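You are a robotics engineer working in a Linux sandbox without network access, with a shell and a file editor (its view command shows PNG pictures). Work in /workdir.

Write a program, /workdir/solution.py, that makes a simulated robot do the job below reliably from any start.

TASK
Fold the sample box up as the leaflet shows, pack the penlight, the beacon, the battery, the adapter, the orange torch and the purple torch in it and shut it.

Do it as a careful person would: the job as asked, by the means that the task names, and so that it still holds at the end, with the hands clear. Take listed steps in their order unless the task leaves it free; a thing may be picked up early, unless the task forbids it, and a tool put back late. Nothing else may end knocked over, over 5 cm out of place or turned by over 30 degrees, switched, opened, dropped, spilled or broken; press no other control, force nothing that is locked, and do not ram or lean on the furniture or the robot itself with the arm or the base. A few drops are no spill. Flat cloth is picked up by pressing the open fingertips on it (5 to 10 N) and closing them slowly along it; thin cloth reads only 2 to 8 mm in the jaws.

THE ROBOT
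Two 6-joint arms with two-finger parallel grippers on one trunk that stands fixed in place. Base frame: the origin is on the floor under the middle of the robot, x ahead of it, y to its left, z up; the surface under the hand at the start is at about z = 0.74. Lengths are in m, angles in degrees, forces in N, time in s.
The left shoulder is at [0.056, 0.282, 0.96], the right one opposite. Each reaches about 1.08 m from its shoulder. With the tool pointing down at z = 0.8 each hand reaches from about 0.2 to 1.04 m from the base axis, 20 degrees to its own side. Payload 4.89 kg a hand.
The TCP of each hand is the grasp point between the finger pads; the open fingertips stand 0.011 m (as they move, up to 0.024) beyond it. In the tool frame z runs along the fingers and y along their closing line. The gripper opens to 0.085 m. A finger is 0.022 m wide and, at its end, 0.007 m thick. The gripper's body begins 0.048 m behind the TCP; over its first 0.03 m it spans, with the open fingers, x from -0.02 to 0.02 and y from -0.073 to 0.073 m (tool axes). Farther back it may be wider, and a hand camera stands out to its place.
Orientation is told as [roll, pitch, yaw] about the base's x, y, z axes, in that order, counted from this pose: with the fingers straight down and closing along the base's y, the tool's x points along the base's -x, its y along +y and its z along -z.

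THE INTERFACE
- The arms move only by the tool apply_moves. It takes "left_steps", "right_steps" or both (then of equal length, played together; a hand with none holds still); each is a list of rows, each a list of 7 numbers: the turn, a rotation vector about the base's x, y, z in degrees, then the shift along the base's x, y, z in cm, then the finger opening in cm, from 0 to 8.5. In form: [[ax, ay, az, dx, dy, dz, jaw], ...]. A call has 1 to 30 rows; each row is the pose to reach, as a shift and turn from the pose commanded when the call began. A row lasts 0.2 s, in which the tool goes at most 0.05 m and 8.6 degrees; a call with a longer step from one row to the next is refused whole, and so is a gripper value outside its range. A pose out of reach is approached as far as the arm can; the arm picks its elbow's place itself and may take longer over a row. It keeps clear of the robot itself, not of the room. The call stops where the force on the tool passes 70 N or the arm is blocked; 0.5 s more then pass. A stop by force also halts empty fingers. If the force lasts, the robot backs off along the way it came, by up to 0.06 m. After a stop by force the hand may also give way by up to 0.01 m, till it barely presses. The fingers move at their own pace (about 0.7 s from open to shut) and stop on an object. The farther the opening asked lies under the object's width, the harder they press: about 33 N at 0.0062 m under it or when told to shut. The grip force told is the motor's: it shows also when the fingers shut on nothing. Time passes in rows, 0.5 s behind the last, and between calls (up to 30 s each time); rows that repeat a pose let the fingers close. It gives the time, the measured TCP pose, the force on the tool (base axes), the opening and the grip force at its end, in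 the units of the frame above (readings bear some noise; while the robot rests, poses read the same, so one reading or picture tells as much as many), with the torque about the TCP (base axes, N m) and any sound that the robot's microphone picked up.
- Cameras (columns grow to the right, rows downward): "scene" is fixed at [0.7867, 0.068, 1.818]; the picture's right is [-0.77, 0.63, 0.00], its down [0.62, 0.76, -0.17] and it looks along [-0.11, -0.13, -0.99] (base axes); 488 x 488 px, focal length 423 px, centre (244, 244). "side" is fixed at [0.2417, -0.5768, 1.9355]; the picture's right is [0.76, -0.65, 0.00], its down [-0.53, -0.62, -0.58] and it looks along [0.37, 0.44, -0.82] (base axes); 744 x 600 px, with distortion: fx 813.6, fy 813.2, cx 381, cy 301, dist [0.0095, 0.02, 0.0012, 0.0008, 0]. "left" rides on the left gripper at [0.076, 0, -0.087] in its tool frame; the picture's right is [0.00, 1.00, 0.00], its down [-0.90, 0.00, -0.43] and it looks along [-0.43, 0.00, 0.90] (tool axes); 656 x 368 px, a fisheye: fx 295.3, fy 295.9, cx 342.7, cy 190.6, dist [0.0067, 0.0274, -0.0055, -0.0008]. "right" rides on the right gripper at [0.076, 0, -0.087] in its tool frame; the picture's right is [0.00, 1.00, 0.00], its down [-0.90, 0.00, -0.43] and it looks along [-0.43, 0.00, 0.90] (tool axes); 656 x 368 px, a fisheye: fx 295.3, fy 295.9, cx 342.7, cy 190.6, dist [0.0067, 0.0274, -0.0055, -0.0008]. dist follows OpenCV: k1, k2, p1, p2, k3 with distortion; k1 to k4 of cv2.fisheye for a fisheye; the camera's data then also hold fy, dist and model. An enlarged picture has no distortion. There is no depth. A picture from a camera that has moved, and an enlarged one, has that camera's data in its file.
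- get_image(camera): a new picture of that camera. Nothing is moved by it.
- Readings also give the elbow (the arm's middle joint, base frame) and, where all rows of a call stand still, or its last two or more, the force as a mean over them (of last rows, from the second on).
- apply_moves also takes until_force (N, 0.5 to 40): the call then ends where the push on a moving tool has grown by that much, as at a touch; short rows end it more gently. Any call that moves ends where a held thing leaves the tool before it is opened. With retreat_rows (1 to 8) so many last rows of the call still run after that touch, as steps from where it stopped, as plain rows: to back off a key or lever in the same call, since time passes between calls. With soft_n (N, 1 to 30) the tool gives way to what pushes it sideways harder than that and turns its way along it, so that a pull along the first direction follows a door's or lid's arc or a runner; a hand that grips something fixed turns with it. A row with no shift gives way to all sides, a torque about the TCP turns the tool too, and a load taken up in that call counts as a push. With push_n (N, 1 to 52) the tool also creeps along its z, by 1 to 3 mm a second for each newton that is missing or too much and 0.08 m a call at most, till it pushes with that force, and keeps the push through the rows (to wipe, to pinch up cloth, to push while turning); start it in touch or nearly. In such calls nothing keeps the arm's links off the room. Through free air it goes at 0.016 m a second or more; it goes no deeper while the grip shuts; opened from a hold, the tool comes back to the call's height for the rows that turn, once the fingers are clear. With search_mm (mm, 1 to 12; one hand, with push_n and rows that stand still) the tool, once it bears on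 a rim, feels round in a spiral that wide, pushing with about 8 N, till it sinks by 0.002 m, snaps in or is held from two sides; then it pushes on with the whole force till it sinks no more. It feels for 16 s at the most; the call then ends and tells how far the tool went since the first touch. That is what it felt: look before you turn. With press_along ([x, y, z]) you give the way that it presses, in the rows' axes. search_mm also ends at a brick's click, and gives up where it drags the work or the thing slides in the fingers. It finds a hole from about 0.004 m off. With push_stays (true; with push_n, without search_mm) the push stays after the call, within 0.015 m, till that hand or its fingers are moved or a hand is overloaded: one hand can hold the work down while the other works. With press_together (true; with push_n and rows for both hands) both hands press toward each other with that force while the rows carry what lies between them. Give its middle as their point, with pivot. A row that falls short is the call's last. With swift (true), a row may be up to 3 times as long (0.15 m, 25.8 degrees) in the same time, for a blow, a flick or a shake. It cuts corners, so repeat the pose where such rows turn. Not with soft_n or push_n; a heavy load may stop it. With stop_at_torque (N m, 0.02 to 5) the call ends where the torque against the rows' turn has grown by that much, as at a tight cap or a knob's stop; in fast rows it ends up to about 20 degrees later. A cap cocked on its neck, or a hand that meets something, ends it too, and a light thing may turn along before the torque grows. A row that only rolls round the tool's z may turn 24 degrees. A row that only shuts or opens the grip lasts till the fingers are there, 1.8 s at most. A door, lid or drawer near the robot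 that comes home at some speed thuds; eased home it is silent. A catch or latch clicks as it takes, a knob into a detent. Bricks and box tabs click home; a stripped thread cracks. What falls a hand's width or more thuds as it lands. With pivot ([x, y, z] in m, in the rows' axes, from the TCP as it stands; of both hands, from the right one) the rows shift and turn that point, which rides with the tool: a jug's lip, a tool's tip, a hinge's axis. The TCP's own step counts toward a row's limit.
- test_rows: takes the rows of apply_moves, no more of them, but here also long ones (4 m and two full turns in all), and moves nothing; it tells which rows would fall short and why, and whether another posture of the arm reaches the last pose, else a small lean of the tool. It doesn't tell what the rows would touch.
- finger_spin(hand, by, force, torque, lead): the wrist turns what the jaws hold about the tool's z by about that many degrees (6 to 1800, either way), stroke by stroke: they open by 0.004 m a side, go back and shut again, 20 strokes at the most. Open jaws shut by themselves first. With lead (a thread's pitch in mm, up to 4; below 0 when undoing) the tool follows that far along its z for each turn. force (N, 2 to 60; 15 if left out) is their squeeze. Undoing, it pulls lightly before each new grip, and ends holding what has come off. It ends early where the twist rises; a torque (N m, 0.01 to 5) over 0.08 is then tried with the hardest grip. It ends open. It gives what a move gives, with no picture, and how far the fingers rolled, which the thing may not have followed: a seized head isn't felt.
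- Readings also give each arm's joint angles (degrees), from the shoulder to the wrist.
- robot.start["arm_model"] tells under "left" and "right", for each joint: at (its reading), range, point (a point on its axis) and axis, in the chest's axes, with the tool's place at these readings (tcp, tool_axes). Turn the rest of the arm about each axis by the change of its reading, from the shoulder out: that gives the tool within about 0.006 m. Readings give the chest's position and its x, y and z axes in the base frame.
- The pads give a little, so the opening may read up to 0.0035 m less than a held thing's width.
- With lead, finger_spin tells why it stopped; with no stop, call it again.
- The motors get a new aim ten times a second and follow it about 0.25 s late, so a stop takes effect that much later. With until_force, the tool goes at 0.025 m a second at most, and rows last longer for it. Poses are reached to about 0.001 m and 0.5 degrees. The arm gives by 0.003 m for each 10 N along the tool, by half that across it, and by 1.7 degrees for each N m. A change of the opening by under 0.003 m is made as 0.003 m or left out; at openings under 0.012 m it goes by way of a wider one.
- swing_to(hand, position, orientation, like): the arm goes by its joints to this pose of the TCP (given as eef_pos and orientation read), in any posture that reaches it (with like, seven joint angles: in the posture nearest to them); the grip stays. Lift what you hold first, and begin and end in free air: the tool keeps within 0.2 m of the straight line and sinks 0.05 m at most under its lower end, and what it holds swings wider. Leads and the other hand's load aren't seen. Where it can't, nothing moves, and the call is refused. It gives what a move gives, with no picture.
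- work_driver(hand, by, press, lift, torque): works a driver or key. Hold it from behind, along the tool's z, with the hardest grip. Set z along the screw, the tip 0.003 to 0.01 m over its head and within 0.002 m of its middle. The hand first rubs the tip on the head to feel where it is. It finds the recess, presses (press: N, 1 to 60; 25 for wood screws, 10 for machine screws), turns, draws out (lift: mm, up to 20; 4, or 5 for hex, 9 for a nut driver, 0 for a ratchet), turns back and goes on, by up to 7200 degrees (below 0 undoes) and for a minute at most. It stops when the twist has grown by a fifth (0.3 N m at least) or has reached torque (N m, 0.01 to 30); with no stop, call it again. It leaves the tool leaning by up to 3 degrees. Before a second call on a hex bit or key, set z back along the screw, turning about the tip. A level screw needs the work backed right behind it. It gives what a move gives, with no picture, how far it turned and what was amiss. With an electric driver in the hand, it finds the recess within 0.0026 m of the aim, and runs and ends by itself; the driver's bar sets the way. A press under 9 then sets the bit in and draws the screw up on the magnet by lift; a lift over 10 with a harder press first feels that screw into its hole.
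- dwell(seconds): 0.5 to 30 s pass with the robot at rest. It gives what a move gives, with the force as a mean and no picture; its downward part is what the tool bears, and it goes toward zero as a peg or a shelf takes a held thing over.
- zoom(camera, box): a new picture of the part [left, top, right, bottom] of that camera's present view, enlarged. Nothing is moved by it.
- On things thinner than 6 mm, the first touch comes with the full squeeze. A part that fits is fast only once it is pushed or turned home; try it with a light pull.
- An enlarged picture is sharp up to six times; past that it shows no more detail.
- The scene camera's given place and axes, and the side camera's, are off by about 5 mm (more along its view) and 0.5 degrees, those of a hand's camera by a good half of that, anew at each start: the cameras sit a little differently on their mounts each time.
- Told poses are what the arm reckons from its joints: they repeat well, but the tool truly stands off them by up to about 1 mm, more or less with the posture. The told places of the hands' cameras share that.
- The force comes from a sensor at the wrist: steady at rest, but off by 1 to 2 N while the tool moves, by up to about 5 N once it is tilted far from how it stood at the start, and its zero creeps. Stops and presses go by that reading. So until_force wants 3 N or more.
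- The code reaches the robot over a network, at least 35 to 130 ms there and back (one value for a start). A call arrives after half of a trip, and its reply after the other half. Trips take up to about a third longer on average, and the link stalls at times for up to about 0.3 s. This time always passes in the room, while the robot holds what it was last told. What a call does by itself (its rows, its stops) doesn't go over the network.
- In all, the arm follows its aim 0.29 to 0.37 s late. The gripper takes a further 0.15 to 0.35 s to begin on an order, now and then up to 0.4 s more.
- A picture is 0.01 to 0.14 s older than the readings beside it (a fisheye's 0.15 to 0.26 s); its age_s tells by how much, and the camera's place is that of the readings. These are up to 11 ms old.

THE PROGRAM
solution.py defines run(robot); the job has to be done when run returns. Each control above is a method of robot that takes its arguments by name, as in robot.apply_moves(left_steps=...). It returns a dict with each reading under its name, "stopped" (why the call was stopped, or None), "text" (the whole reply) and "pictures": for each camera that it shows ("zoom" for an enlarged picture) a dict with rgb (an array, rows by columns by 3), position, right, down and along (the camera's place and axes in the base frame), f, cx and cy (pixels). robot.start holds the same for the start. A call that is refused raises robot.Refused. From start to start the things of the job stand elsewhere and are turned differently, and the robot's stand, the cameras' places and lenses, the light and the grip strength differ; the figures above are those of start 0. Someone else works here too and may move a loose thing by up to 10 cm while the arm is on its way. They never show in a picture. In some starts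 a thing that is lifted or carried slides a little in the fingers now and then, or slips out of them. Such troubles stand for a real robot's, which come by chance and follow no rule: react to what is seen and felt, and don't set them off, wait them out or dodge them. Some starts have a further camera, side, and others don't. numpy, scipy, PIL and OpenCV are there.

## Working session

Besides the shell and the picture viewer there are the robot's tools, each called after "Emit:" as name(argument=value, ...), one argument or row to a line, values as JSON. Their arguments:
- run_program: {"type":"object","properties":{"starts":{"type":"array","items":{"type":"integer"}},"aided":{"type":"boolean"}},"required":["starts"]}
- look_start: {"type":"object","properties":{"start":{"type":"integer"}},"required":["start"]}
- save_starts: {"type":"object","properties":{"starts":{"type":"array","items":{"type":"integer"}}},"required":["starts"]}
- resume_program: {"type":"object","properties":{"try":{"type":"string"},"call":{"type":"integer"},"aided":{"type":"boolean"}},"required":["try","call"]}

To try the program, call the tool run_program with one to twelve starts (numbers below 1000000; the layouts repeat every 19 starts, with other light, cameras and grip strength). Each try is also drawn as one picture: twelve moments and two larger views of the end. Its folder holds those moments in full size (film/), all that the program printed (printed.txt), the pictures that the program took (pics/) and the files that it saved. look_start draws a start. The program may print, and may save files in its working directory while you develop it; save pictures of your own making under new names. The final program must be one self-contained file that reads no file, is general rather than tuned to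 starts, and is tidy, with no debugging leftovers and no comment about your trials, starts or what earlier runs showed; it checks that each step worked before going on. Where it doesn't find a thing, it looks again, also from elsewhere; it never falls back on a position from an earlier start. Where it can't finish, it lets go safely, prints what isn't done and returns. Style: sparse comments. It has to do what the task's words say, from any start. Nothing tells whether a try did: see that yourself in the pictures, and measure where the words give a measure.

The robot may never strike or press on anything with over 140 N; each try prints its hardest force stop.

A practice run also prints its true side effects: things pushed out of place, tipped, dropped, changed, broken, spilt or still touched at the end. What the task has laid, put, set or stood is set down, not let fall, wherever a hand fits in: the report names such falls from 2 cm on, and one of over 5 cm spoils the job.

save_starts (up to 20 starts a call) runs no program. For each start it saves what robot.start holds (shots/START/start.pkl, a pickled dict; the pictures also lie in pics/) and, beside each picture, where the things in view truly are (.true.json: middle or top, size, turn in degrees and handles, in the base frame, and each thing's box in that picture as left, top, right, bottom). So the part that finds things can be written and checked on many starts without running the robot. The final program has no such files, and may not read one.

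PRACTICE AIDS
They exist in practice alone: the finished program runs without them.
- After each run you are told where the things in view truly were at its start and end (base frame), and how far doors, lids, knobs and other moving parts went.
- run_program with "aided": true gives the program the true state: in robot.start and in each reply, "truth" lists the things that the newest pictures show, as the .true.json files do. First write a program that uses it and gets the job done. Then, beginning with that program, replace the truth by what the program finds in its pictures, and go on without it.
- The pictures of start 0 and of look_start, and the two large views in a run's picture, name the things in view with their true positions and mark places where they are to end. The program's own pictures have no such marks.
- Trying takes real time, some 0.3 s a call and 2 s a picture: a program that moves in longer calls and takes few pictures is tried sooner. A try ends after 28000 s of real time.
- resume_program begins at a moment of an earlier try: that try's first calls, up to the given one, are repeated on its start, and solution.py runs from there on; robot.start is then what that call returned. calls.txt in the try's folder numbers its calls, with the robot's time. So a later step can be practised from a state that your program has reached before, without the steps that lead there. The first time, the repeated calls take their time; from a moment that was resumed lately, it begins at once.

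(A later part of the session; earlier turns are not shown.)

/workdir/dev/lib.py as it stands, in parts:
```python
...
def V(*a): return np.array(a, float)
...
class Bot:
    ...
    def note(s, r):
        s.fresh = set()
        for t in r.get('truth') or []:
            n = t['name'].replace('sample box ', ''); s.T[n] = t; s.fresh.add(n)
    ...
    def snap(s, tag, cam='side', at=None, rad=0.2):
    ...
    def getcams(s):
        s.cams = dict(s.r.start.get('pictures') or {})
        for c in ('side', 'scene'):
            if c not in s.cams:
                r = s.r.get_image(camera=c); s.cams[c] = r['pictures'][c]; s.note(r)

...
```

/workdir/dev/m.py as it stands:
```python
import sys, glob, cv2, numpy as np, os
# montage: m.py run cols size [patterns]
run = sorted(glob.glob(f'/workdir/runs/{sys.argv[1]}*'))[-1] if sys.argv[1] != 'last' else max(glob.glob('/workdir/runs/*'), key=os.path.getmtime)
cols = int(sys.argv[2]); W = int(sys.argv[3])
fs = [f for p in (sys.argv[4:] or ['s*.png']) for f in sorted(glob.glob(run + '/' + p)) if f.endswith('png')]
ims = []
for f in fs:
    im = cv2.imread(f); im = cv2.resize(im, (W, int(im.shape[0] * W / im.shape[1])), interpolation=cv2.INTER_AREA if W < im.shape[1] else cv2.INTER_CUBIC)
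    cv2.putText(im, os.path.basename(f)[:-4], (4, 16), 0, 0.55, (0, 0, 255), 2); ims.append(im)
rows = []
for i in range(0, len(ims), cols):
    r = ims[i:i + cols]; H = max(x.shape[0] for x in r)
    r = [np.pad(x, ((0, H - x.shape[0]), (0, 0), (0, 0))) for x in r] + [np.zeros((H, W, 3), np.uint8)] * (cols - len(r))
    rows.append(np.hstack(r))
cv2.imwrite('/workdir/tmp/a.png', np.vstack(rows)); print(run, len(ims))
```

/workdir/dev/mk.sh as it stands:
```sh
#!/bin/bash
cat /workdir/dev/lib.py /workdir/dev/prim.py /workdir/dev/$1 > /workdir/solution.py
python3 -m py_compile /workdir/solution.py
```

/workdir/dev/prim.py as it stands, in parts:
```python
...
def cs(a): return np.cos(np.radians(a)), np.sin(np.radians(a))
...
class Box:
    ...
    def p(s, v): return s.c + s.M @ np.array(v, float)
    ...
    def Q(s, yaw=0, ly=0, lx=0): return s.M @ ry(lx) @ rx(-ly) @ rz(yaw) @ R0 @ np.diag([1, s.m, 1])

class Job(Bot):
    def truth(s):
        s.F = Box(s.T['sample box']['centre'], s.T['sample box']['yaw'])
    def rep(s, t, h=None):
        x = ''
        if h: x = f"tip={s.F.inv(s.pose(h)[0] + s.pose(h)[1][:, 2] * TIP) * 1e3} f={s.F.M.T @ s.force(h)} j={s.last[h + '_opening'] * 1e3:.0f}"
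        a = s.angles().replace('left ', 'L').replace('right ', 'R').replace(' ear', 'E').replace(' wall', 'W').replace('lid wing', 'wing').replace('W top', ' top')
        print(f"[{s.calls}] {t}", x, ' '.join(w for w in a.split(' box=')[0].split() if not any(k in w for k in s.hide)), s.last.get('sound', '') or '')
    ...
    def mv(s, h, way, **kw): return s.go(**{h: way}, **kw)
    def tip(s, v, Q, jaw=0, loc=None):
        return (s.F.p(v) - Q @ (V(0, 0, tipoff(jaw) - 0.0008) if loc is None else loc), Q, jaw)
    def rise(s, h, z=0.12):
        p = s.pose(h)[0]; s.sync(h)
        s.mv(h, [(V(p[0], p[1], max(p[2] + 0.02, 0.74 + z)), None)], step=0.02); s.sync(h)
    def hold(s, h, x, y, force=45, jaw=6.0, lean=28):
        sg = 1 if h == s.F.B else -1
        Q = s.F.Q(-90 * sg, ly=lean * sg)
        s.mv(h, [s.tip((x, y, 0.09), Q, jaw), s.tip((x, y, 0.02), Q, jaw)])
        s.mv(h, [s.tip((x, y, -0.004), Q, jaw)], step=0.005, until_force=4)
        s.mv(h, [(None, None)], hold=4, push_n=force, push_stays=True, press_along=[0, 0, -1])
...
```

Emit:
resume_program(
  try="009_start1",
  call=54,
  aided=true,
)

```text
start 1: the program ran to its end; ended at 196 s after 46 calls; force stops 0; side effects: sample box is still touched; picture: runs/011_start1/film.png
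truly, at the start (base frame, m): sample box middle [0.62, -0.182, 0.741], turned -5.0 degrees; penlight middle [0.651, 0.302, 0.749], turned -40.0 degrees; sample box inside top [0.62, -0.18, 0.743], turned -5.0 degrees; beacon middle [0.884, 0.322, 0.753], turned 3.0 degrees; battery middle [0.758, 0.243, 0.748], turned -129.0 degrees; adapter middle [0.814, -0.505, 0.751], turned -67.0 degrees; torch middle [0.543, -0.462, 0.751], turned -17.0 degrees; torch middle [0.645, -0.481, 0.751], turned -20.0 degrees; sample box lid flap middle [0.648, 0.151, 0.741], turned to 0.0 degrees (shut 90.0, open 0.0); sample box left lid wing middle [0.539, 0.056, 0.741], turned to 0.0 degrees (shut 90.0, open 0.0); sample box lid middle [0.639, 0.044, 0.741], turned to 0.0 degrees (shut 90.0, open 0.0); sample box inner wall middle [0.606, -0.353, 0.741], turned to 0.0 degrees (shut 90.0, open 0.0); sample box wall top middle [0.608, -0.326, 0.741], turned to -0.0 degrees (shut 90.0, open 0.0); sample box right lid wing middle [0.74, 0.039, 0.741], turned to 0.0 degrees (shut 90.0, open 0.0); sample box front wall middle [0.61, -0.298, 0.741], turned to -0.0 degrees (shut 90.0, open 0.0); sample box right front ear middle [0.721, -0.308, 0.741], turned to -0.0 degrees (shut 90.0, open 0.0)
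truly, at the end (base frame, m): sample box middle [0.626, -0.183, 0.741], turned -4.0 degrees; penlight middle [0.651, 0.302, 0.749], turned -40.0 degrees; sample box inside top [0.626, -0.181, 0.743], turned -4.0 degrees; beacon middle [0.884, 0.322, 0.753], turned 3.0 degrees; battery middle [0.758, 0.243, 0.748], turned -129.0 degrees; adapter middle [0.814, -0.505, 0.751], turned -67.0 degrees; torch middle [0.543, -0.462, 0.751], turned -17.0 degrees; torch middle [0.645, -0.481, 0.751], turned -20.0 degrees; sample box inner wall middle [0.617, -0.302, 0.807], turned to 1.5 degrees (shut 90.0, open 0.0); sample box back wall middle [0.635, -0.067, 0.742], turned to 0.3 degrees (shut 90.0, open 0.0); sample box wall top middle [0.617, -0.307, 0.78], turned to 54.8 degrees (shut 90.0, open 0.0); sample box right back ear middle [0.703, -0.093, 0.773], turned to 74.3 degrees (shut 90.0, open 0.0); sample box left back ear middle [0.563, -0.082, 0.774], turned to 75.1 degrees (shut 90.0, open 0.0); sample box front wall middle [0.618, -0.291, 0.759], turned to 46.1 degrees (shut 90.0, open 0.0); sample box left front ear middle [0.551, -0.269, 0.775], turned to 83.2 degrees (shut 90.0, open 0.0); sample box right front ear middle [0.686, -0.281, 0.774], turned to 80.9 degrees (shut 90.0, open 0.0)
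truly, parts that move: sample box lid flap turns from 90 (shut) to 0 (open) degrees: 0 at the start, 0 to 0 on the way, 0 at the end; sample box left lid wing turns from 90 (shut) to 0 (open) degrees: 0 at the start, 0 to 0 on the way, 0 at the end; sample box lid turns from 90 (shut) to 0 (open) degrees: 0 at the start, -0.2 to 0 on the way, -0.2 at the end; sample box inner wall turns from 90 (shut) to 0 (open) degrees: 0 at the start, -2.1 to 14.2 on the way, 1.5 at the end; sample box wall top turns from 90 (shut) to 0 (open) degrees: -0 at the start, -0 to 96.6 on the way, 54.8 at the end; sample box right lid wing turns from 90 (shut) to 0 (open) degrees: 0 at the start, 0 to 0 on the way, 0 at the end; sample box front wall turns from 90 (shut) to 0 (open) degrees: -0 at the start, -0 to 84.2 on the way, 46.1 at the end; sample box right front ear turns from 90 (shut) to 0 (open) degrees: -0 at the start, -0 to 141.7 on the way, 80.9 at the end

[16] raise tip=[   0.4 -201.6   17.8] f=[-0.4 -0.6  0.7] j=0 frontW=7 innerW=-0 Lside=63 Rside=65 top=12 
[17] raise tip=[   0.2 -183.2   46.1] f=[ 0.5 -6.2  3.4] j=0 frontW=10 innerW=11 Lside=63 Rside=65 top=33 
[18] raise tip=[  -0.1 -157.8   64.6] f=[-1.  -3.6  1.3] j=0 frontW=31 innerW=12 RfrontE=75 Rside=65 top=35 
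[19] raise tip=[   0.1 -132.4   75. ] f=[-0.5 -3.4  2.2] j=0 frontW=50 innerW=10 LfrontE=74 RfrontE=75 top=36 
[20] raise tip=[  -0.1 -111.8   80.3] f=[-0.5 -2.   2.2] j=0 frontW=68 innerW=8 LfrontE=78 RfrontE=79 top=32 
[21] raise tip=[ -0.3 -96.6  80.5] f=[-1.3 -2.2  2.2] j=0 frontW=80 innerW=7 LfrontE=86 RfrontE=86 top=31 
[23] free tip=[   0.  -170.    69.8] f=[-0.5  0.4  0.8] j=0 frontW=38 innerW=2 Lside=63 Rside=65 top=18 
[25] roll tip=[   0.4 -149.9   66.6] f=[ 0.  -2.   3.6] j=42 frontW=35 innerW=10 RfrontE=75 Rside=65 top=34 
[26] roll tip=[   0.7 -119.5   72.7] f=[ 2.1 -1.4  3.8] j=43 frontW=52 innerW=9 LfrontE=74 RfrontE=75 top=32 
[27] roll tip=[  0.5 -99.3  72.7] f=[ 1.2 -1.2  4.1] j=43 frontW=62 innerW=9 LfrontE=75 RfrontE=75 top=33 
[28] roll tip=[  0.7 -88.2  68.1] f=[-1.4 -3.4 11.8] j=46 frontW=63 innerW=10 LfrontE=75 RfrontE=76 top=45 
[30] roll tip=[  0.9 -81.   59.3] f=[ 0.5 -2.2 11.1] j=43 frontW=60 innerW=10 LfrontE=90 RfrontE=89 top=77 
[31] roll tip=[  1.  -77.2  55. ] f=[-1.6 -1.9 19.3] j=43 frontW=64 innerW=8 LfrontE=104 RfrontE=103 top=85 
[32] roll tip=[  1.  -76.8  45.4] f=[-2.1 -2.1 15.2] j=45 frontW=77 innerW=5 LfrontE=131 RfrontE=129 top=91 
[34] roll tip=[  1.3 -76.6  38.5] f=[-1.8 -2.2 24.1] j=48 frontW=84 innerW=0 LfrontE=143 RfrontE=140 top=95 
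[35] roll tip=[  1.5 -77.3  27.7] f=[-0.5 -3.3 17.1] j=62 frontW=84 innerW=-2 LfrontE=144 RfrontE=142 top=97 
[36] pinch tip=[  1.3 -78.3  25.2] f=[-0.3 -1.2 14.2] j=65 frontW=84 innerW=-1 LfrontE=143 RfrontE=140 top=96 
[37] pinch tip=[  1.6 -81.1  23.9] f=[ 1.2  0.8 11.5] j=67 frontW=79 innerW=2 LfrontE=136 RfrontE=134 top=94 
[39] pinch tip=[  1.3 -86.3  19. ] f=[ 0.6 -1.  10.8] j=70 frontW=74 innerW=4 LfrontE=129 RfrontE=126 top=95 
[40] pinch tip=[  1.2 -89.8  19.6] f=[-0.7 -2.7  9.7] j=69 frontW=70 innerW=4 LfrontE=123 RfrontE=121 top=96 
[41] pinch tip=[  1.3 -86.6  19. ] f=[-0.  -2.7  9.3] j=70 frontW=74 innerW=2 LfrontE=123 RfrontE=121 top=93 
[43] open tip=[  1.8 -87.3  22.2] f=[-1.4 -1.3  8.5] j=68 frontW=73 innerW=2 LfrontE=120 RfrontE=117 top=92 
[45] up tip=[ -0.2 -86.   89.9] f=[ 0.4 -0.6  0.3] j=30 frontW=46 innerW=2 LfrontE=83 RfrontE=81 top=55
```

```bash
cd /workdir; head -8 runs/011_start1/printed.txt; python3 dev/m.py last 3 560
```

```text
[9] peel r=101.5 a=9 tip=[  -0.6 -202.7   18.3] f=[-0.6 -6.2  0.3] j=0 frontW=6 innerW=4 Lside=63 Rside=65 top=5 
[10] peel r=100.3 a=19 tip=[  -0.5 -197.4   34.1] f=[-0.7 -6.   1.4] j=0 frontW=10 innerW=9 Lside=63 Rside=65 top=10 
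[11] peel r=95.5 a=46 tip=[  -0.2 -169.5   69.7] f=[-1.  -4.1  1.5] j=0 frontW=25 innerW=14 Lside=63 Rside=65 top=28 
[12] peel r=93.1 a=50 tip=[  -0.2 -162.2   73.1] f=[-0.4 -3.7  1.5] j=0 frontW=26 innerW=14 Lside=63 Rside=65 top=35 
[13] free tip=[   0.2 -190.3   81.8] f=[-0.8  0.4  0.3] j=0 frontW=7 innerW=-0 Lside=63 Rside=65 top=12 
[16] raise tip=[   0.4 -201.6   17.8] f=[-0.4 -0.6  0.7] j=0 frontW=7 innerW=-0 Lside=63 Rside=65 top=12 
[17] raise tip=[   0.2 -183.2   46.1] f=[ 0.5 -6.2  3.4] j=0 frontW=10 innerW=11 Lside=63 Rside=65 top=33 
[18] raise tip=[  -0.1 -157.8   64.6] f=[-1.  -3.6  1.3] j=0 frontW=31 innerW=12 RfrontE=75 Rside=65 top=35 
/workdir/runs/011_start1 6
```

View /workdir/tmp/a.png

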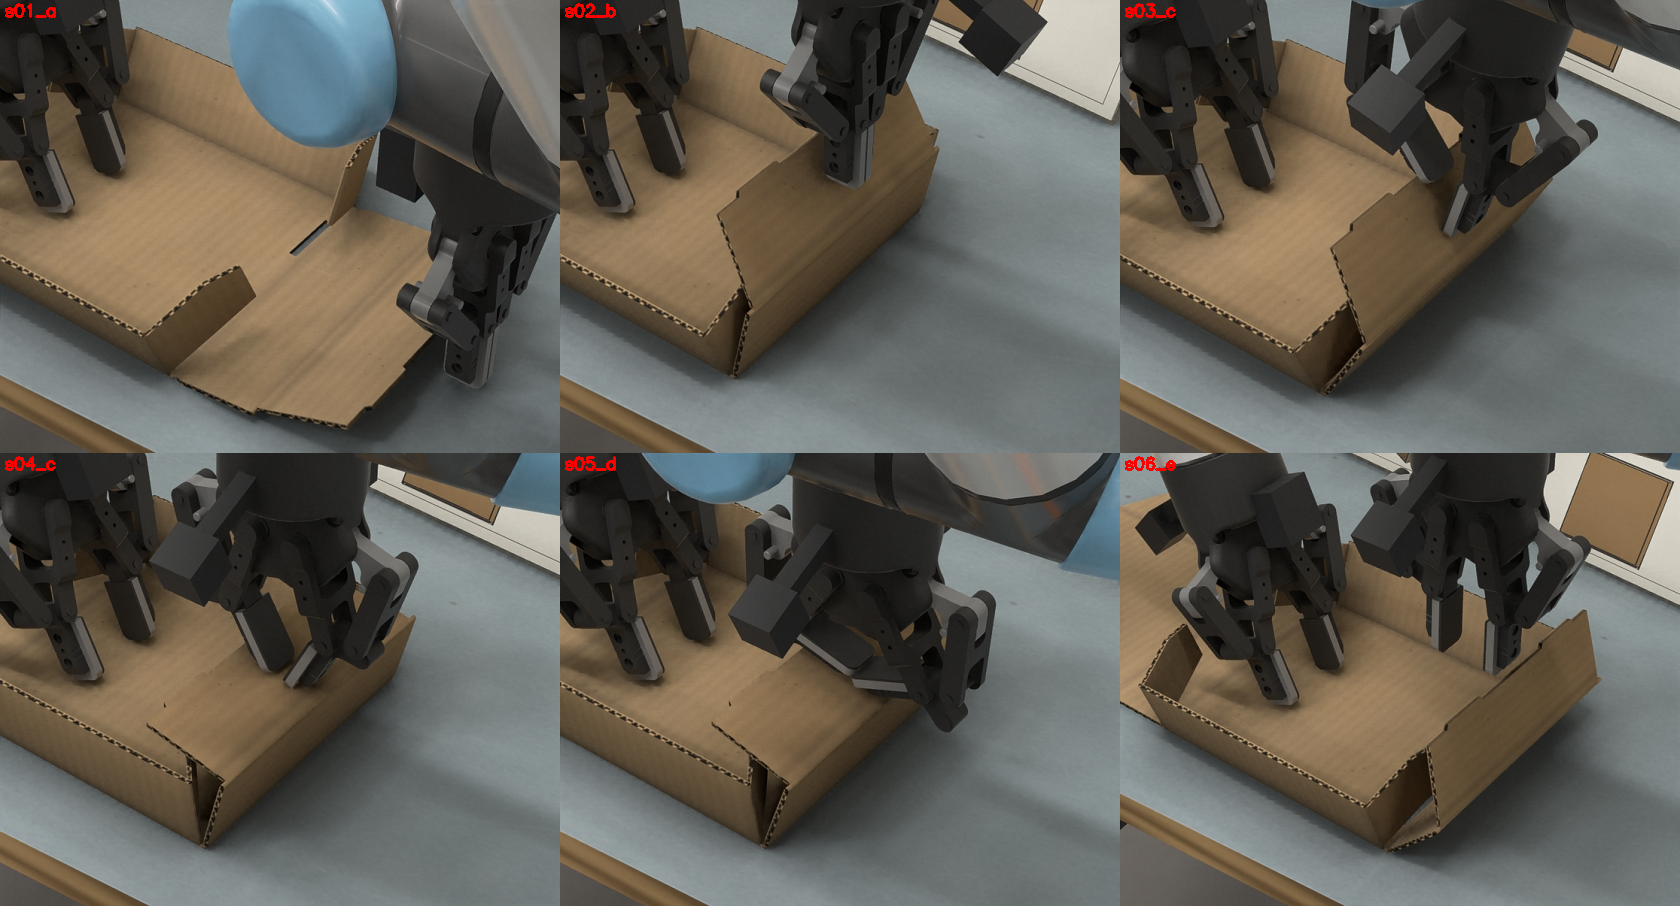

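```bash
cd /workdir
cat > dev/e3.py <<'EOF'
def run(robot):
    j = Job(robot); j.getcams(); j.truth(); F = j.F; A = F.A; j.hide = ('W', 'lid', 'wing', 'L', 'top')
    j.rise(F.B, 0.05)
    j.hold(F.B, -0.035, 0.04, force=30, jaw=3)
    y = -0.03; Q = F.Q(0)
    def at(a, r=0.040):
        c, s = cs(a); e = V(0.0865, y, 0.0015) + r * V(c, 0, s) + 0.0015 * V(s, 0, -c)
        if a < 90: e[0] = 0.0865 + 0.049 * c + 0.0015 * s; e[2] = 0.0015 + 0.03 * s
        return j.tip(e + V(0.011, 0, 0), Q)
    j.mv(A, [j.tip((0.16, y, 0.05), Q), j.tip((0.155, y, 0.012), Q)])
    def fold(top, wait=0):
        j.mv(A, [at(a) for a in list(range(50, top, 10)) + [top]], step=0.01, hold=2); j.rep(top, A)
        if wait: j.last = robot.dwell(seconds=wait); j.note(j.last); j.rep('waited', A)
        if top == 180: j.snap('b', 'side', F.p((0.08, y, 0.03)), 0.12)
        j.mv(A, [at(a) for a in range(top, 45, -10)], step=0.01, hold=2); j.rep('  free')
    j.mv(A, [at(30), at(40)], step=0.01)
    fold(130); fold(130); fold(130, 20); fold(150); fold(160); fold(170); fold(180)
    j.snap('c', 'side', F.p((0.08, y, 0.03)), 0.12)
EOF
dev/mk.sh e3.py
```

```text
(no output)
```

Emit:
resume_program(
  try="007_start1",
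  call=19,
  aided=true,
)

```text
start 1: the program ran to its end; ended at 115 s after 25 calls; force stops 0; side effects: sample box is still touched; picture: runs/012_start1/film.png
truly, at the start (base frame, m): sample box middle [0.62, -0.182, 0.741], turned -5.0 degrees; penlight middle [0.651, 0.302, 0.749], turned -40.0 degrees; sample box inside top [0.62, -0.18, 0.743], turned -5.0 degrees; beacon middle [0.884, 0.322, 0.753], turned 3.0 degrees; battery middle [0.758, 0.243, 0.748], turned -129.0 degrees; adapter middle [0.814, -0.505, 0.751], turned -67.0 degrees; torch middle [0.543, -0.462, 0.751], turned -17.0 degrees; torch middle [0.645, -0.481, 0.751], turned -20.0 degrees; sample box lid flap middle [0.648, 0.151, 0.741], turned to 0.0 degrees (shut 90.0, open 0.0); sample box left lid wing middle [0.539, 0.056, 0.741], turned to 0.0 degrees (shut 90.0, open 0.0); sample box lid middle [0.639, 0.044, 0.741], turned to 0.0 degrees (shut 90.0, open 0.0); sample box inner wall middle [0.606, -0.353, 0.741], turned to 0.0 degrees (shut 90.0, open 0.0); sample box wall top middle [0.608, -0.326, 0.741], turned to -0.0 degrees (shut 90.0, open 0.0); sample box right lid wing middle [0.74, 0.039, 0.741], turned to 0.0 degrees (shut 90.0, open 0.0); sample box front wall middle [0.61, -0.298, 0.741], turned to -0.0 degrees (shut 90.0, open 0.0); sample box right front ear middle [0.721, -0.308, 0.741], turned to -0.0 degrees (shut 90.0, open 0.0)
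truly, at the end (base frame, m): sample box middle [0.62, -0.183, 0.741], turned -6.0 degrees; penlight middle [0.651, 0.302, 0.749], turned -40.0 degrees; sample box inside top [0.62, -0.182, 0.743], turned -6.0 degrees; beacon middle [0.884, 0.322, 0.753], turned 3.0 degrees; battery middle [0.758, 0.243, 0.748], turned -129.0 degrees; adapter middle [0.814, -0.505, 0.751], turned -67.0 degrees; torch middle [0.543, -0.462, 0.751], turned -17.0 degrees; torch middle [0.645, -0.481, 0.751], turned -20.0 degrees; sample box right side middle [0.705, -0.192, 0.766], turned to 92.0 degrees (shut 90.0, open 0.0); sample box back wall middle [0.631, -0.068, 0.742], turned to 0.2 degrees (shut 90.0, open 0.0); sample box right front ear middle [0.713, -0.304, 0.767], turned to -39.3 degrees (shut 90.0, open 0.0); sample box left side middle [0.509, -0.172, 0.742], turned to 0.2 degrees (shut 90.0, open 0.0); sample box left back ear middle [0.521, -0.057, 0.742], turned to 0.3 degrees (shut 90.0, open 0.0); sample box right back ear middle [0.733, -0.085, 0.766], turned to -39.3 degrees (shut 90.0, open 0.0); sample box front wall middle [0.608, -0.299, 0.742], turned to 0.0 degrees (shut 90.0, open 0.0); sample box wall top middle [0.606, -0.327, 0.742], turned to -0.0 degrees (shut 90.0, open 0.0)
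truly, parts that move: sample box lid flap turns from 90 (shut) to 0 (open) degrees: 0 at the start, 0 to 0 on the way, 0 at the end; sample box left lid wing turns from 90 (shut) to 0 (open) degrees: 0 at the start, 0 to 0 on the way, 0 at the end; sample box lid turns from 90 (shut) to 0 (open) degrees: 0 at the start, -0.2 to 0 on the way, -0.1 at the end; sample box inner wall turns from 90 (shut) to 0 (open) degrees: 0 at the start, 0 to 0 on the way, 0 at the end; sample box wall top turns from 90 (shut) to 0 (open) degrees: -0 at the start, -0 to -0 on the way, -0 at the end; sample box right lid wing turns from 90 (shut) to 0 (open) degrees: 0 at the start, 0 to 0 on the way, 0 at the end; sample box front wall turns from 90 (shut) to 0 (open) degrees: -0 at the start, -0 to -0 on the way, 0 at the end; sample box right front ear turns from 90 (shut) to 0 (open) degrees: -0 at the start, -78.9 to -0 on the way, -39.3 at the end
[9] 130 tip=[ 74.5 -29.5  33.9] f=[ 3.6 -0.2  1.5] j=0 RbackE=0 RfrontE=-0 Rside=126 
[10]   free  RbackE=0 RfrontE=-0 Rside=65 
[11] 130 tip=[ 74.5 -29.9  33.8] f=[2.9 0.8 2.4] j=0 RbackE=0 RfrontE=-0 Rside=127 
[12]   free  RbackE=0 RfrontE=-0 Rside=69 
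[13] 130 tip=[ 74.2 -29.8  33.8] f=[3.  1.  1.5] j=0 RbackE=0 RfrontE=-0 Rside=127 
[13] waited tip=[ 74.2 -30.2  33.7] f=[ 3.  -0.   1.2] j=0 RbackE=0 RfrontE=-0 Rside=128 
[14]   free  RbackE=0 RfrontE=-0 Rside=76 
[15] 150 tip=[ 67.1 -29.8  26.9] f=[6.  0.5 7.9] j=0 RbackE=-14 RfrontE=-14 Rside=142 
[16]   free  RbackE=-2 RfrontE=-2 Rside=80 
[17] 160 tip=[ 64.9 -29.7  24.1] f=[ 8.6  0.7 15.1] j=0 RbackE=-27 RfrontE=-27 Rside=147 
[18]   free  RbackE=-12 RfrontE=-12 Rside=83 
[19] 170 tip=[ 61.7 -29.8  18.5] f=[ 3.9 -0.2 17.7] j=0 RbackE=-59 RfrontE=-59 Rside=156 
[20]   free  RbackE=-34 RfrontE=-34 Rside=88 
[21] 180 tip=[ 60.3 -29.7  14.9] f=[ 0.3 -0.1 26.9] j=0 RbackE=-79 RfrontE=-79 Rside=161 
[23]   free  RbackE=-39 RfrontE=-39 Rside=92
```

```bash
cd /workdir; sed -i 's/    fold(130); fold(130); .*/    fold(138, 10); fold(138, 20); fold(138, 30); fold(138, 60); fold(138, 120)\n    for k in range(2): j.last = robot.dwell(seconds=30); j.note(j.last); j.rep("later")/; s/if wait: j.last = robot.dwell(seconds=wait); j.note(j.last); j.rep(.waited., A)/for k in range(0, wait, 30): j.last = robot.dwell(seconds=min(30, wait)); j.note(j.last)/' dev/e3.py; sed -i "s/; j.rep(top, A)/; j.rep((top, wait), A)/" dev/e3.py; dev/mk.sh e3.py
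```

```text
(no output)
```

Emit:
resume_program(
  try="007_start1",
  call=19,
  aided=true,
)

```text
start 1: the program ran to its end; ended at 384 s after 30 calls; force stops 0; side effects: sample box is still touched; picture: runs/013_start1/film.png
truly, at the start (base frame, m): sample box middle [0.62, -0.182, 0.741], turned -5.0 degrees; penlight middle [0.651, 0.302, 0.749], turned -40.0 degrees; sample box inside top [0.62, -0.18, 0.743], turned -5.0 degrees; beacon middle [0.884, 0.322, 0.753], turned 3.0 degrees; battery middle [0.758, 0.243, 0.748], turned -129.0 degrees; adapter middle [0.814, -0.505, 0.751], turned -67.0 degrees; torch middle [0.543, -0.462, 0.751], turned -17.0 degrees; torch middle [0.645, -0.481, 0.751], turned -20.0 degrees; sample box lid flap middle [0.648, 0.151, 0.741], turned to 0.0 degrees (shut 90.0, open 0.0); sample box left lid wing middle [0.539, 0.056, 0.741], turned to 0.0 degrees (shut 90.0, open 0.0); sample box lid middle [0.639, 0.044, 0.741], turned to 0.0 degrees (shut 90.0, open 0.0); sample box inner wall middle [0.606, -0.353, 0.741], turned to 0.0 degrees (shut 90.0, open 0.0); sample box wall top middle [0.608, -0.326, 0.741], turned to -0.0 degrees (shut 90.0, open 0.0); sample box right lid wing middle [0.74, 0.039, 0.741], turned to 0.0 degrees (shut 90.0, open 0.0); sample box front wall middle [0.61, -0.298, 0.741], turned to -0.0 degrees (shut 90.0, open 0.0); sample box right front ear middle [0.721, -0.308, 0.741], turned to -0.0 degrees (shut 90.0, open 0.0)
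truly, at the end (base frame, m): sample box middle [0.62, -0.184, 0.741], turned -6.0 degrees; penlight middle [0.651, 0.302, 0.749], turned -40.0 degrees; sample box inside top [0.62, -0.182, 0.743], turned -6.0 degrees; beacon middle [0.884, 0.322, 0.753], turned 3.0 degrees; battery middle [0.758, 0.243, 0.748], turned -129.0 degrees; adapter middle [0.814, -0.505, 0.751], turned -67.0 degrees; torch middle [0.543, -0.462, 0.751], turned -17.0 degrees; torch middle [0.645, -0.481, 0.751], turned -20.0 degrees; sample box right side middle [0.71, -0.194, 0.766], turned to 80.5 degrees (shut 90.0, open 0.0); sample box back wall middle [0.633, -0.068, 0.741], turned to 0.2 degrees (shut 90.0, open 0.0); sample box left side middle [0.51, -0.172, 0.742], turned to 0.3 degrees (shut 90.0, open 0.0); sample box right front ear middle [0.698, -0.311, 0.766], turned to -1.2 degrees (shut 90.0, open 0.0); sample box left back ear middle [0.522, -0.057, 0.742], turned to 0.4 degrees (shut 90.0, open 0.0); sample box right back ear middle [0.723, -0.079, 0.765], turned to -1.2 degrees (shut 90.0, open 0.0); sample box front wall middle [0.608, -0.3, 0.742], turned to -0.0 degrees (shut 90.0, open 0.0); sample box wall top middle [0.605, -0.327, 0.742], turned to -0.0 degrees (shut 90.0, open 0.0)
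truly, parts that move: sample box lid flap turns from 90 (shut) to 0 (open) degrees: 0 at the start, 0 to 0 on the way, 0 at the end; sample box left lid wing turns from 90 (shut) to 0 (open) degrees: 0 at the start, 0 to 0 on the way, 0 at the end; sample box lid turns from 90 (shut) to 0 (open) degrees: 0 at the start, -0.2 to 0 on the way, -0.1 at the end; sample box inner wall turns from 90 (shut) to 0 (open) degrees: 0 at the start, 0 to 0 on the way, 0 at the end; sample box wall top turns from 90 (shut) to 0 (open) degrees: -0 at the start, -0 to -0 on the way, -0 at the end; sample box right lid wing turns from 90 (shut) to 0 (open) degrees: 0 at the start, 0 to 0 on the way, 0 at the end; sample box front wall turns from 90 (shut) to 0 (open) degrees: -0 at the start, -0 to -0 on the way, -0 at the end; sample box right front ear turns from 90 (shut) to 0 (open) degrees: -0 at the start, -2.1 to -0 on the way, -1.2 at the end
[9] (138, 10) tip=[ 70.7 -30.1  30.3] f=[ 4.1 -1.4  2.6] j=0 RbackE=-0 RfrontE=-0 Rside=134 
[10]   free  RbackE=-1 RfrontE=-1 Rside=80 
[11] (138, 20) tip=[ 70.4 -29.8  30.1] f=[2.5 0.7 3. ] j=0 RbackE=-1 RfrontE=-1 Rside=135 
[12]   free  RbackE=-1 RfrontE=-1 Rside=80 
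[13] (138, 30) tip=[ 70.2 -29.8  30.2] f=[4.1 0.7 2.6] j=0 RbackE=-2 RfrontE=-2 Rside=135 
[14]   free  RbackE=-1 RfrontE=-1 Rside=80 
[15] (138, 60) tip=[ 70.7 -29.8  30.4] f=[4.  0.4 2.3] j=0 RbackE=-1 RfrontE=-1 Rside=135 
[16]   free  RbackE=-1 RfrontE=-1 Rside=80 
[17] (138, 120) tip=[ 70.2 -29.9  30.3] f=[3.6 0.  3.2] j=0 RbackE=-2 RfrontE=-2 Rside=135 
[18]   free  RbackE=-1 RfrontE=-1 Rside=80 
[18] later  RbackE=-1 RfrontE=-1 Rside=80 
[18] later  RbackE=-1 RfrontE=-1 Rside=80
```

```bash
cd /workdir; ls; ls dev runs; cat dev/lib.py
```

```text
__pycache__
dev
pics
runs
shots
solution.py
start0
tmp
dev:
e1.py
e2.py
e3.py
e4.py
e5.py
lib.py
m.py
mk.sh
prim.py

runs:
002_start3
003_start1
004_start1
005_start1
006_start1
007_start1
008_start1
009_start1
010_start1
011_start1
012_start1
013_start1
import numpy as np, cv2, json
from scipy.spatial.transform import Rotation as Rot
np.set_printoptions(precision=1, suppress=True, linewidth=200)
R0 = np.diag([-1., 1., -1.])
def rx(a): return Rot.from_euler('x', a, degrees=True).as_matrix()
def ry(a): return Rot.from_euler('y', a, degrees=True).as_matrix()
def rz(a): return Rot.from_euler('z', a, degrees=True).as_matrix()
def V(*a): return np.array(a, float)
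HANDS = ('left', 'right')

class Count:
    def __init__(s, r, o): s._r = r; s._o = o
    def __getattr__(s, n):
        f = getattr(s._r, n)
        if n in ('start', 'Refused'): return f
        def g(**k):
            s._o.calls += 1
            return f(**k)
        return g

class Bot:
    def __init__(s, robot):
        s.calls = 0; s.r = Count(robot, s); s.last = robot.start; s.cmd = {}; s.jaw = {}; s.n = 0; s.T = {}
        for h in HANDS:
            s.sync(h); s.jaw[h] = min(8.5, s.last[h + '_opening'] * 100)
            if s.jaw[h] < 0.15: s.jaw[h] = 0
        s.note(robot.start)
    def note(s, r):
        s.fresh = set()
        for t in r.get('truth') or []:
            n = t['name'].replace('sample box ', ''); s.T[n] = t; s.fresh.add(n)
    def pose(s, h):
        return np.array(s.last[h + '_eef_pos']), Rot.from_euler('xyz', s.last[h + '_orientation'], degrees=True).as_matrix() @ R0
    def force(s, h): return np.array(s.last[h + '_contact_force'])
    def sync(s, h): s.cmd[h] = s.pose(h)
    def angles(s):
        return ' '.join(f"{n}={s.T[n]['now']:.0f}" for n in sorted(s.fresh) if 'now' in s.T[n]) + (f" box={s.T['sample box']['centre']} {s.T['sample box']['yaw']} t{s.T['sample box']['tilt']}" if 'sample box' in s.fresh else '')
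    def send(s, rows, **kw):
        a = {}
        for h, ps in rows.items():
            p0, Q0 = s.cmd[h]
            a[h + '_steps'] = [[*map(float, Rot.from_matrix(Q @ Q0.T).as_rotvec(degrees=True)), *map(float, (p - p0) * 100), float(j)] for p, Q, j in ps]
        s.last = s.r.apply_moves(**a, **kw); s.note(s.last)
        for l in s.last['text'].split('\n'):
            if any(w in l for w in ('sound', 'click', 'short', 'heard')): print('   ', l[:200])
        for h, ps in rows.items():
            s.cmd[h] = ps[-1][:2]; s.jaw[h] = ps[-1][2]
            if s.last['stopped'] or 'push_n' in kw or 'soft_n' in kw: s.sync(h)
        if s.last['stopped'] and 'as was asked' not in s.last['stopped'] and 'held thing' not in s.last['stopped']: print('  STOP', s.last['stopped'][11:200])
        return s.last
    def rows(s, h, way, step, turn):
        p0, Q0 = s.cmd[h]; j0 = s.jaw[h]; out = []
        for w in way:
            p = p0 if w[0] is None else np.array(w[0]); Q = Q0 if w[1] is None else w[1]; j = j0 if len(w) < 3 or w[2] is None else w[2]
            rv = Rot.from_matrix(Q @ Q0.T).as_rotvec()
            n = max(1, int(np.ceil(max(np.linalg.norm(p - p0) / step, np.degrees(np.linalg.norm(rv)) / turn) - 1e-6)))
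            out += [(p0 + (p - p0) * k / n, Rot.from_rotvec(rv * k / n).as_matrix() @ Q0, j) for k in range(1, n + 1)]
            p0, Q0, j0 = p, Q, j
        return out
    def go(s, step=0.04, turn=8, hold=0, left=None, right=None, **kw):
        rows = {h: s.rows(h, w, step, turn) for h, w in (('left', left), ('right', right)) if w}
        n = max(map(len, rows.values())) + hold
        for h in rows: rows[h] += [rows[h][-1]] * (n - len(rows[h]))
        for i in range(0, n, 30):
            r = s.send({h: rows[h][i:i + 30] for h in rows}, **kw)
            if r['stopped']: break
        if r['stopped'] and 'held thing' in r['stopped'] and not kw:
            return s.go(step, turn, hold, *[w and [rows[h][-1]] for h, w in (('left', left), ('right', right))])
        return r
    def save(s, name, pic):
        cv2.imwrite(name + '.png', pic['rgb'][:, :, ::-1])
        json.dump({k: (v.tolist() if hasattr(v, 'tolist') else v) for k, v in pic.items() if k != 'rgb'}, open(name + '.json', 'w'))
    def snap(s, tag, cam='side', at=None, rad=0.2):
        if at is None:
            r = s.r.get_image(camera=cam); pic = r['pictures'][cam]
        else:
            c = s.cams[cam]; q = np.array(at) - c['position']; z = q @ c['along']
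            u = c['cx'] + c['f'] * (q @ c['right']) / z; v = c['cy'] + c['f'] * (q @ c['down']) / z; w = c['f'] * rad / z
            H, W = c['rgb'].shape[:2]; k = W / H
            r = s.r.zoom(camera=cam, box=[int(max(0, u - w * k)), int(max(0, v - w)), int(min(W, u + w * k)), int(min(H, v + w))]); pic = r['pictures']['zoom']
        s.note(r); s.n += 1; s.save(f's{s.n:02d}_{tag}', pic)
        return pic
    def getcams(s):
        s.cams = dict(s.r.start.get('pictures') or {})
        for c in ('side', 'scene'):
            if c not in s.cams:
                r = s.r.get_image(camera=c); s.cams[c] = r['pictures'][c]; s.note(r)

class Frame:
    def __init__(s, c, yaw):
        s.c = V(c[0], c[1], 0.74); s.R = rz(yaw); s.yaw = yaw
    def p(s, *a): return s.c + s.R @ V(*a)
    def inv(s, p): return s.R.T @ (np.array(p) - s.c)
def tipoff(jaw): return 0.011 + 0.013 * np.sqrt(max(0, 1 - (jaw / 8.5) ** 2))
```

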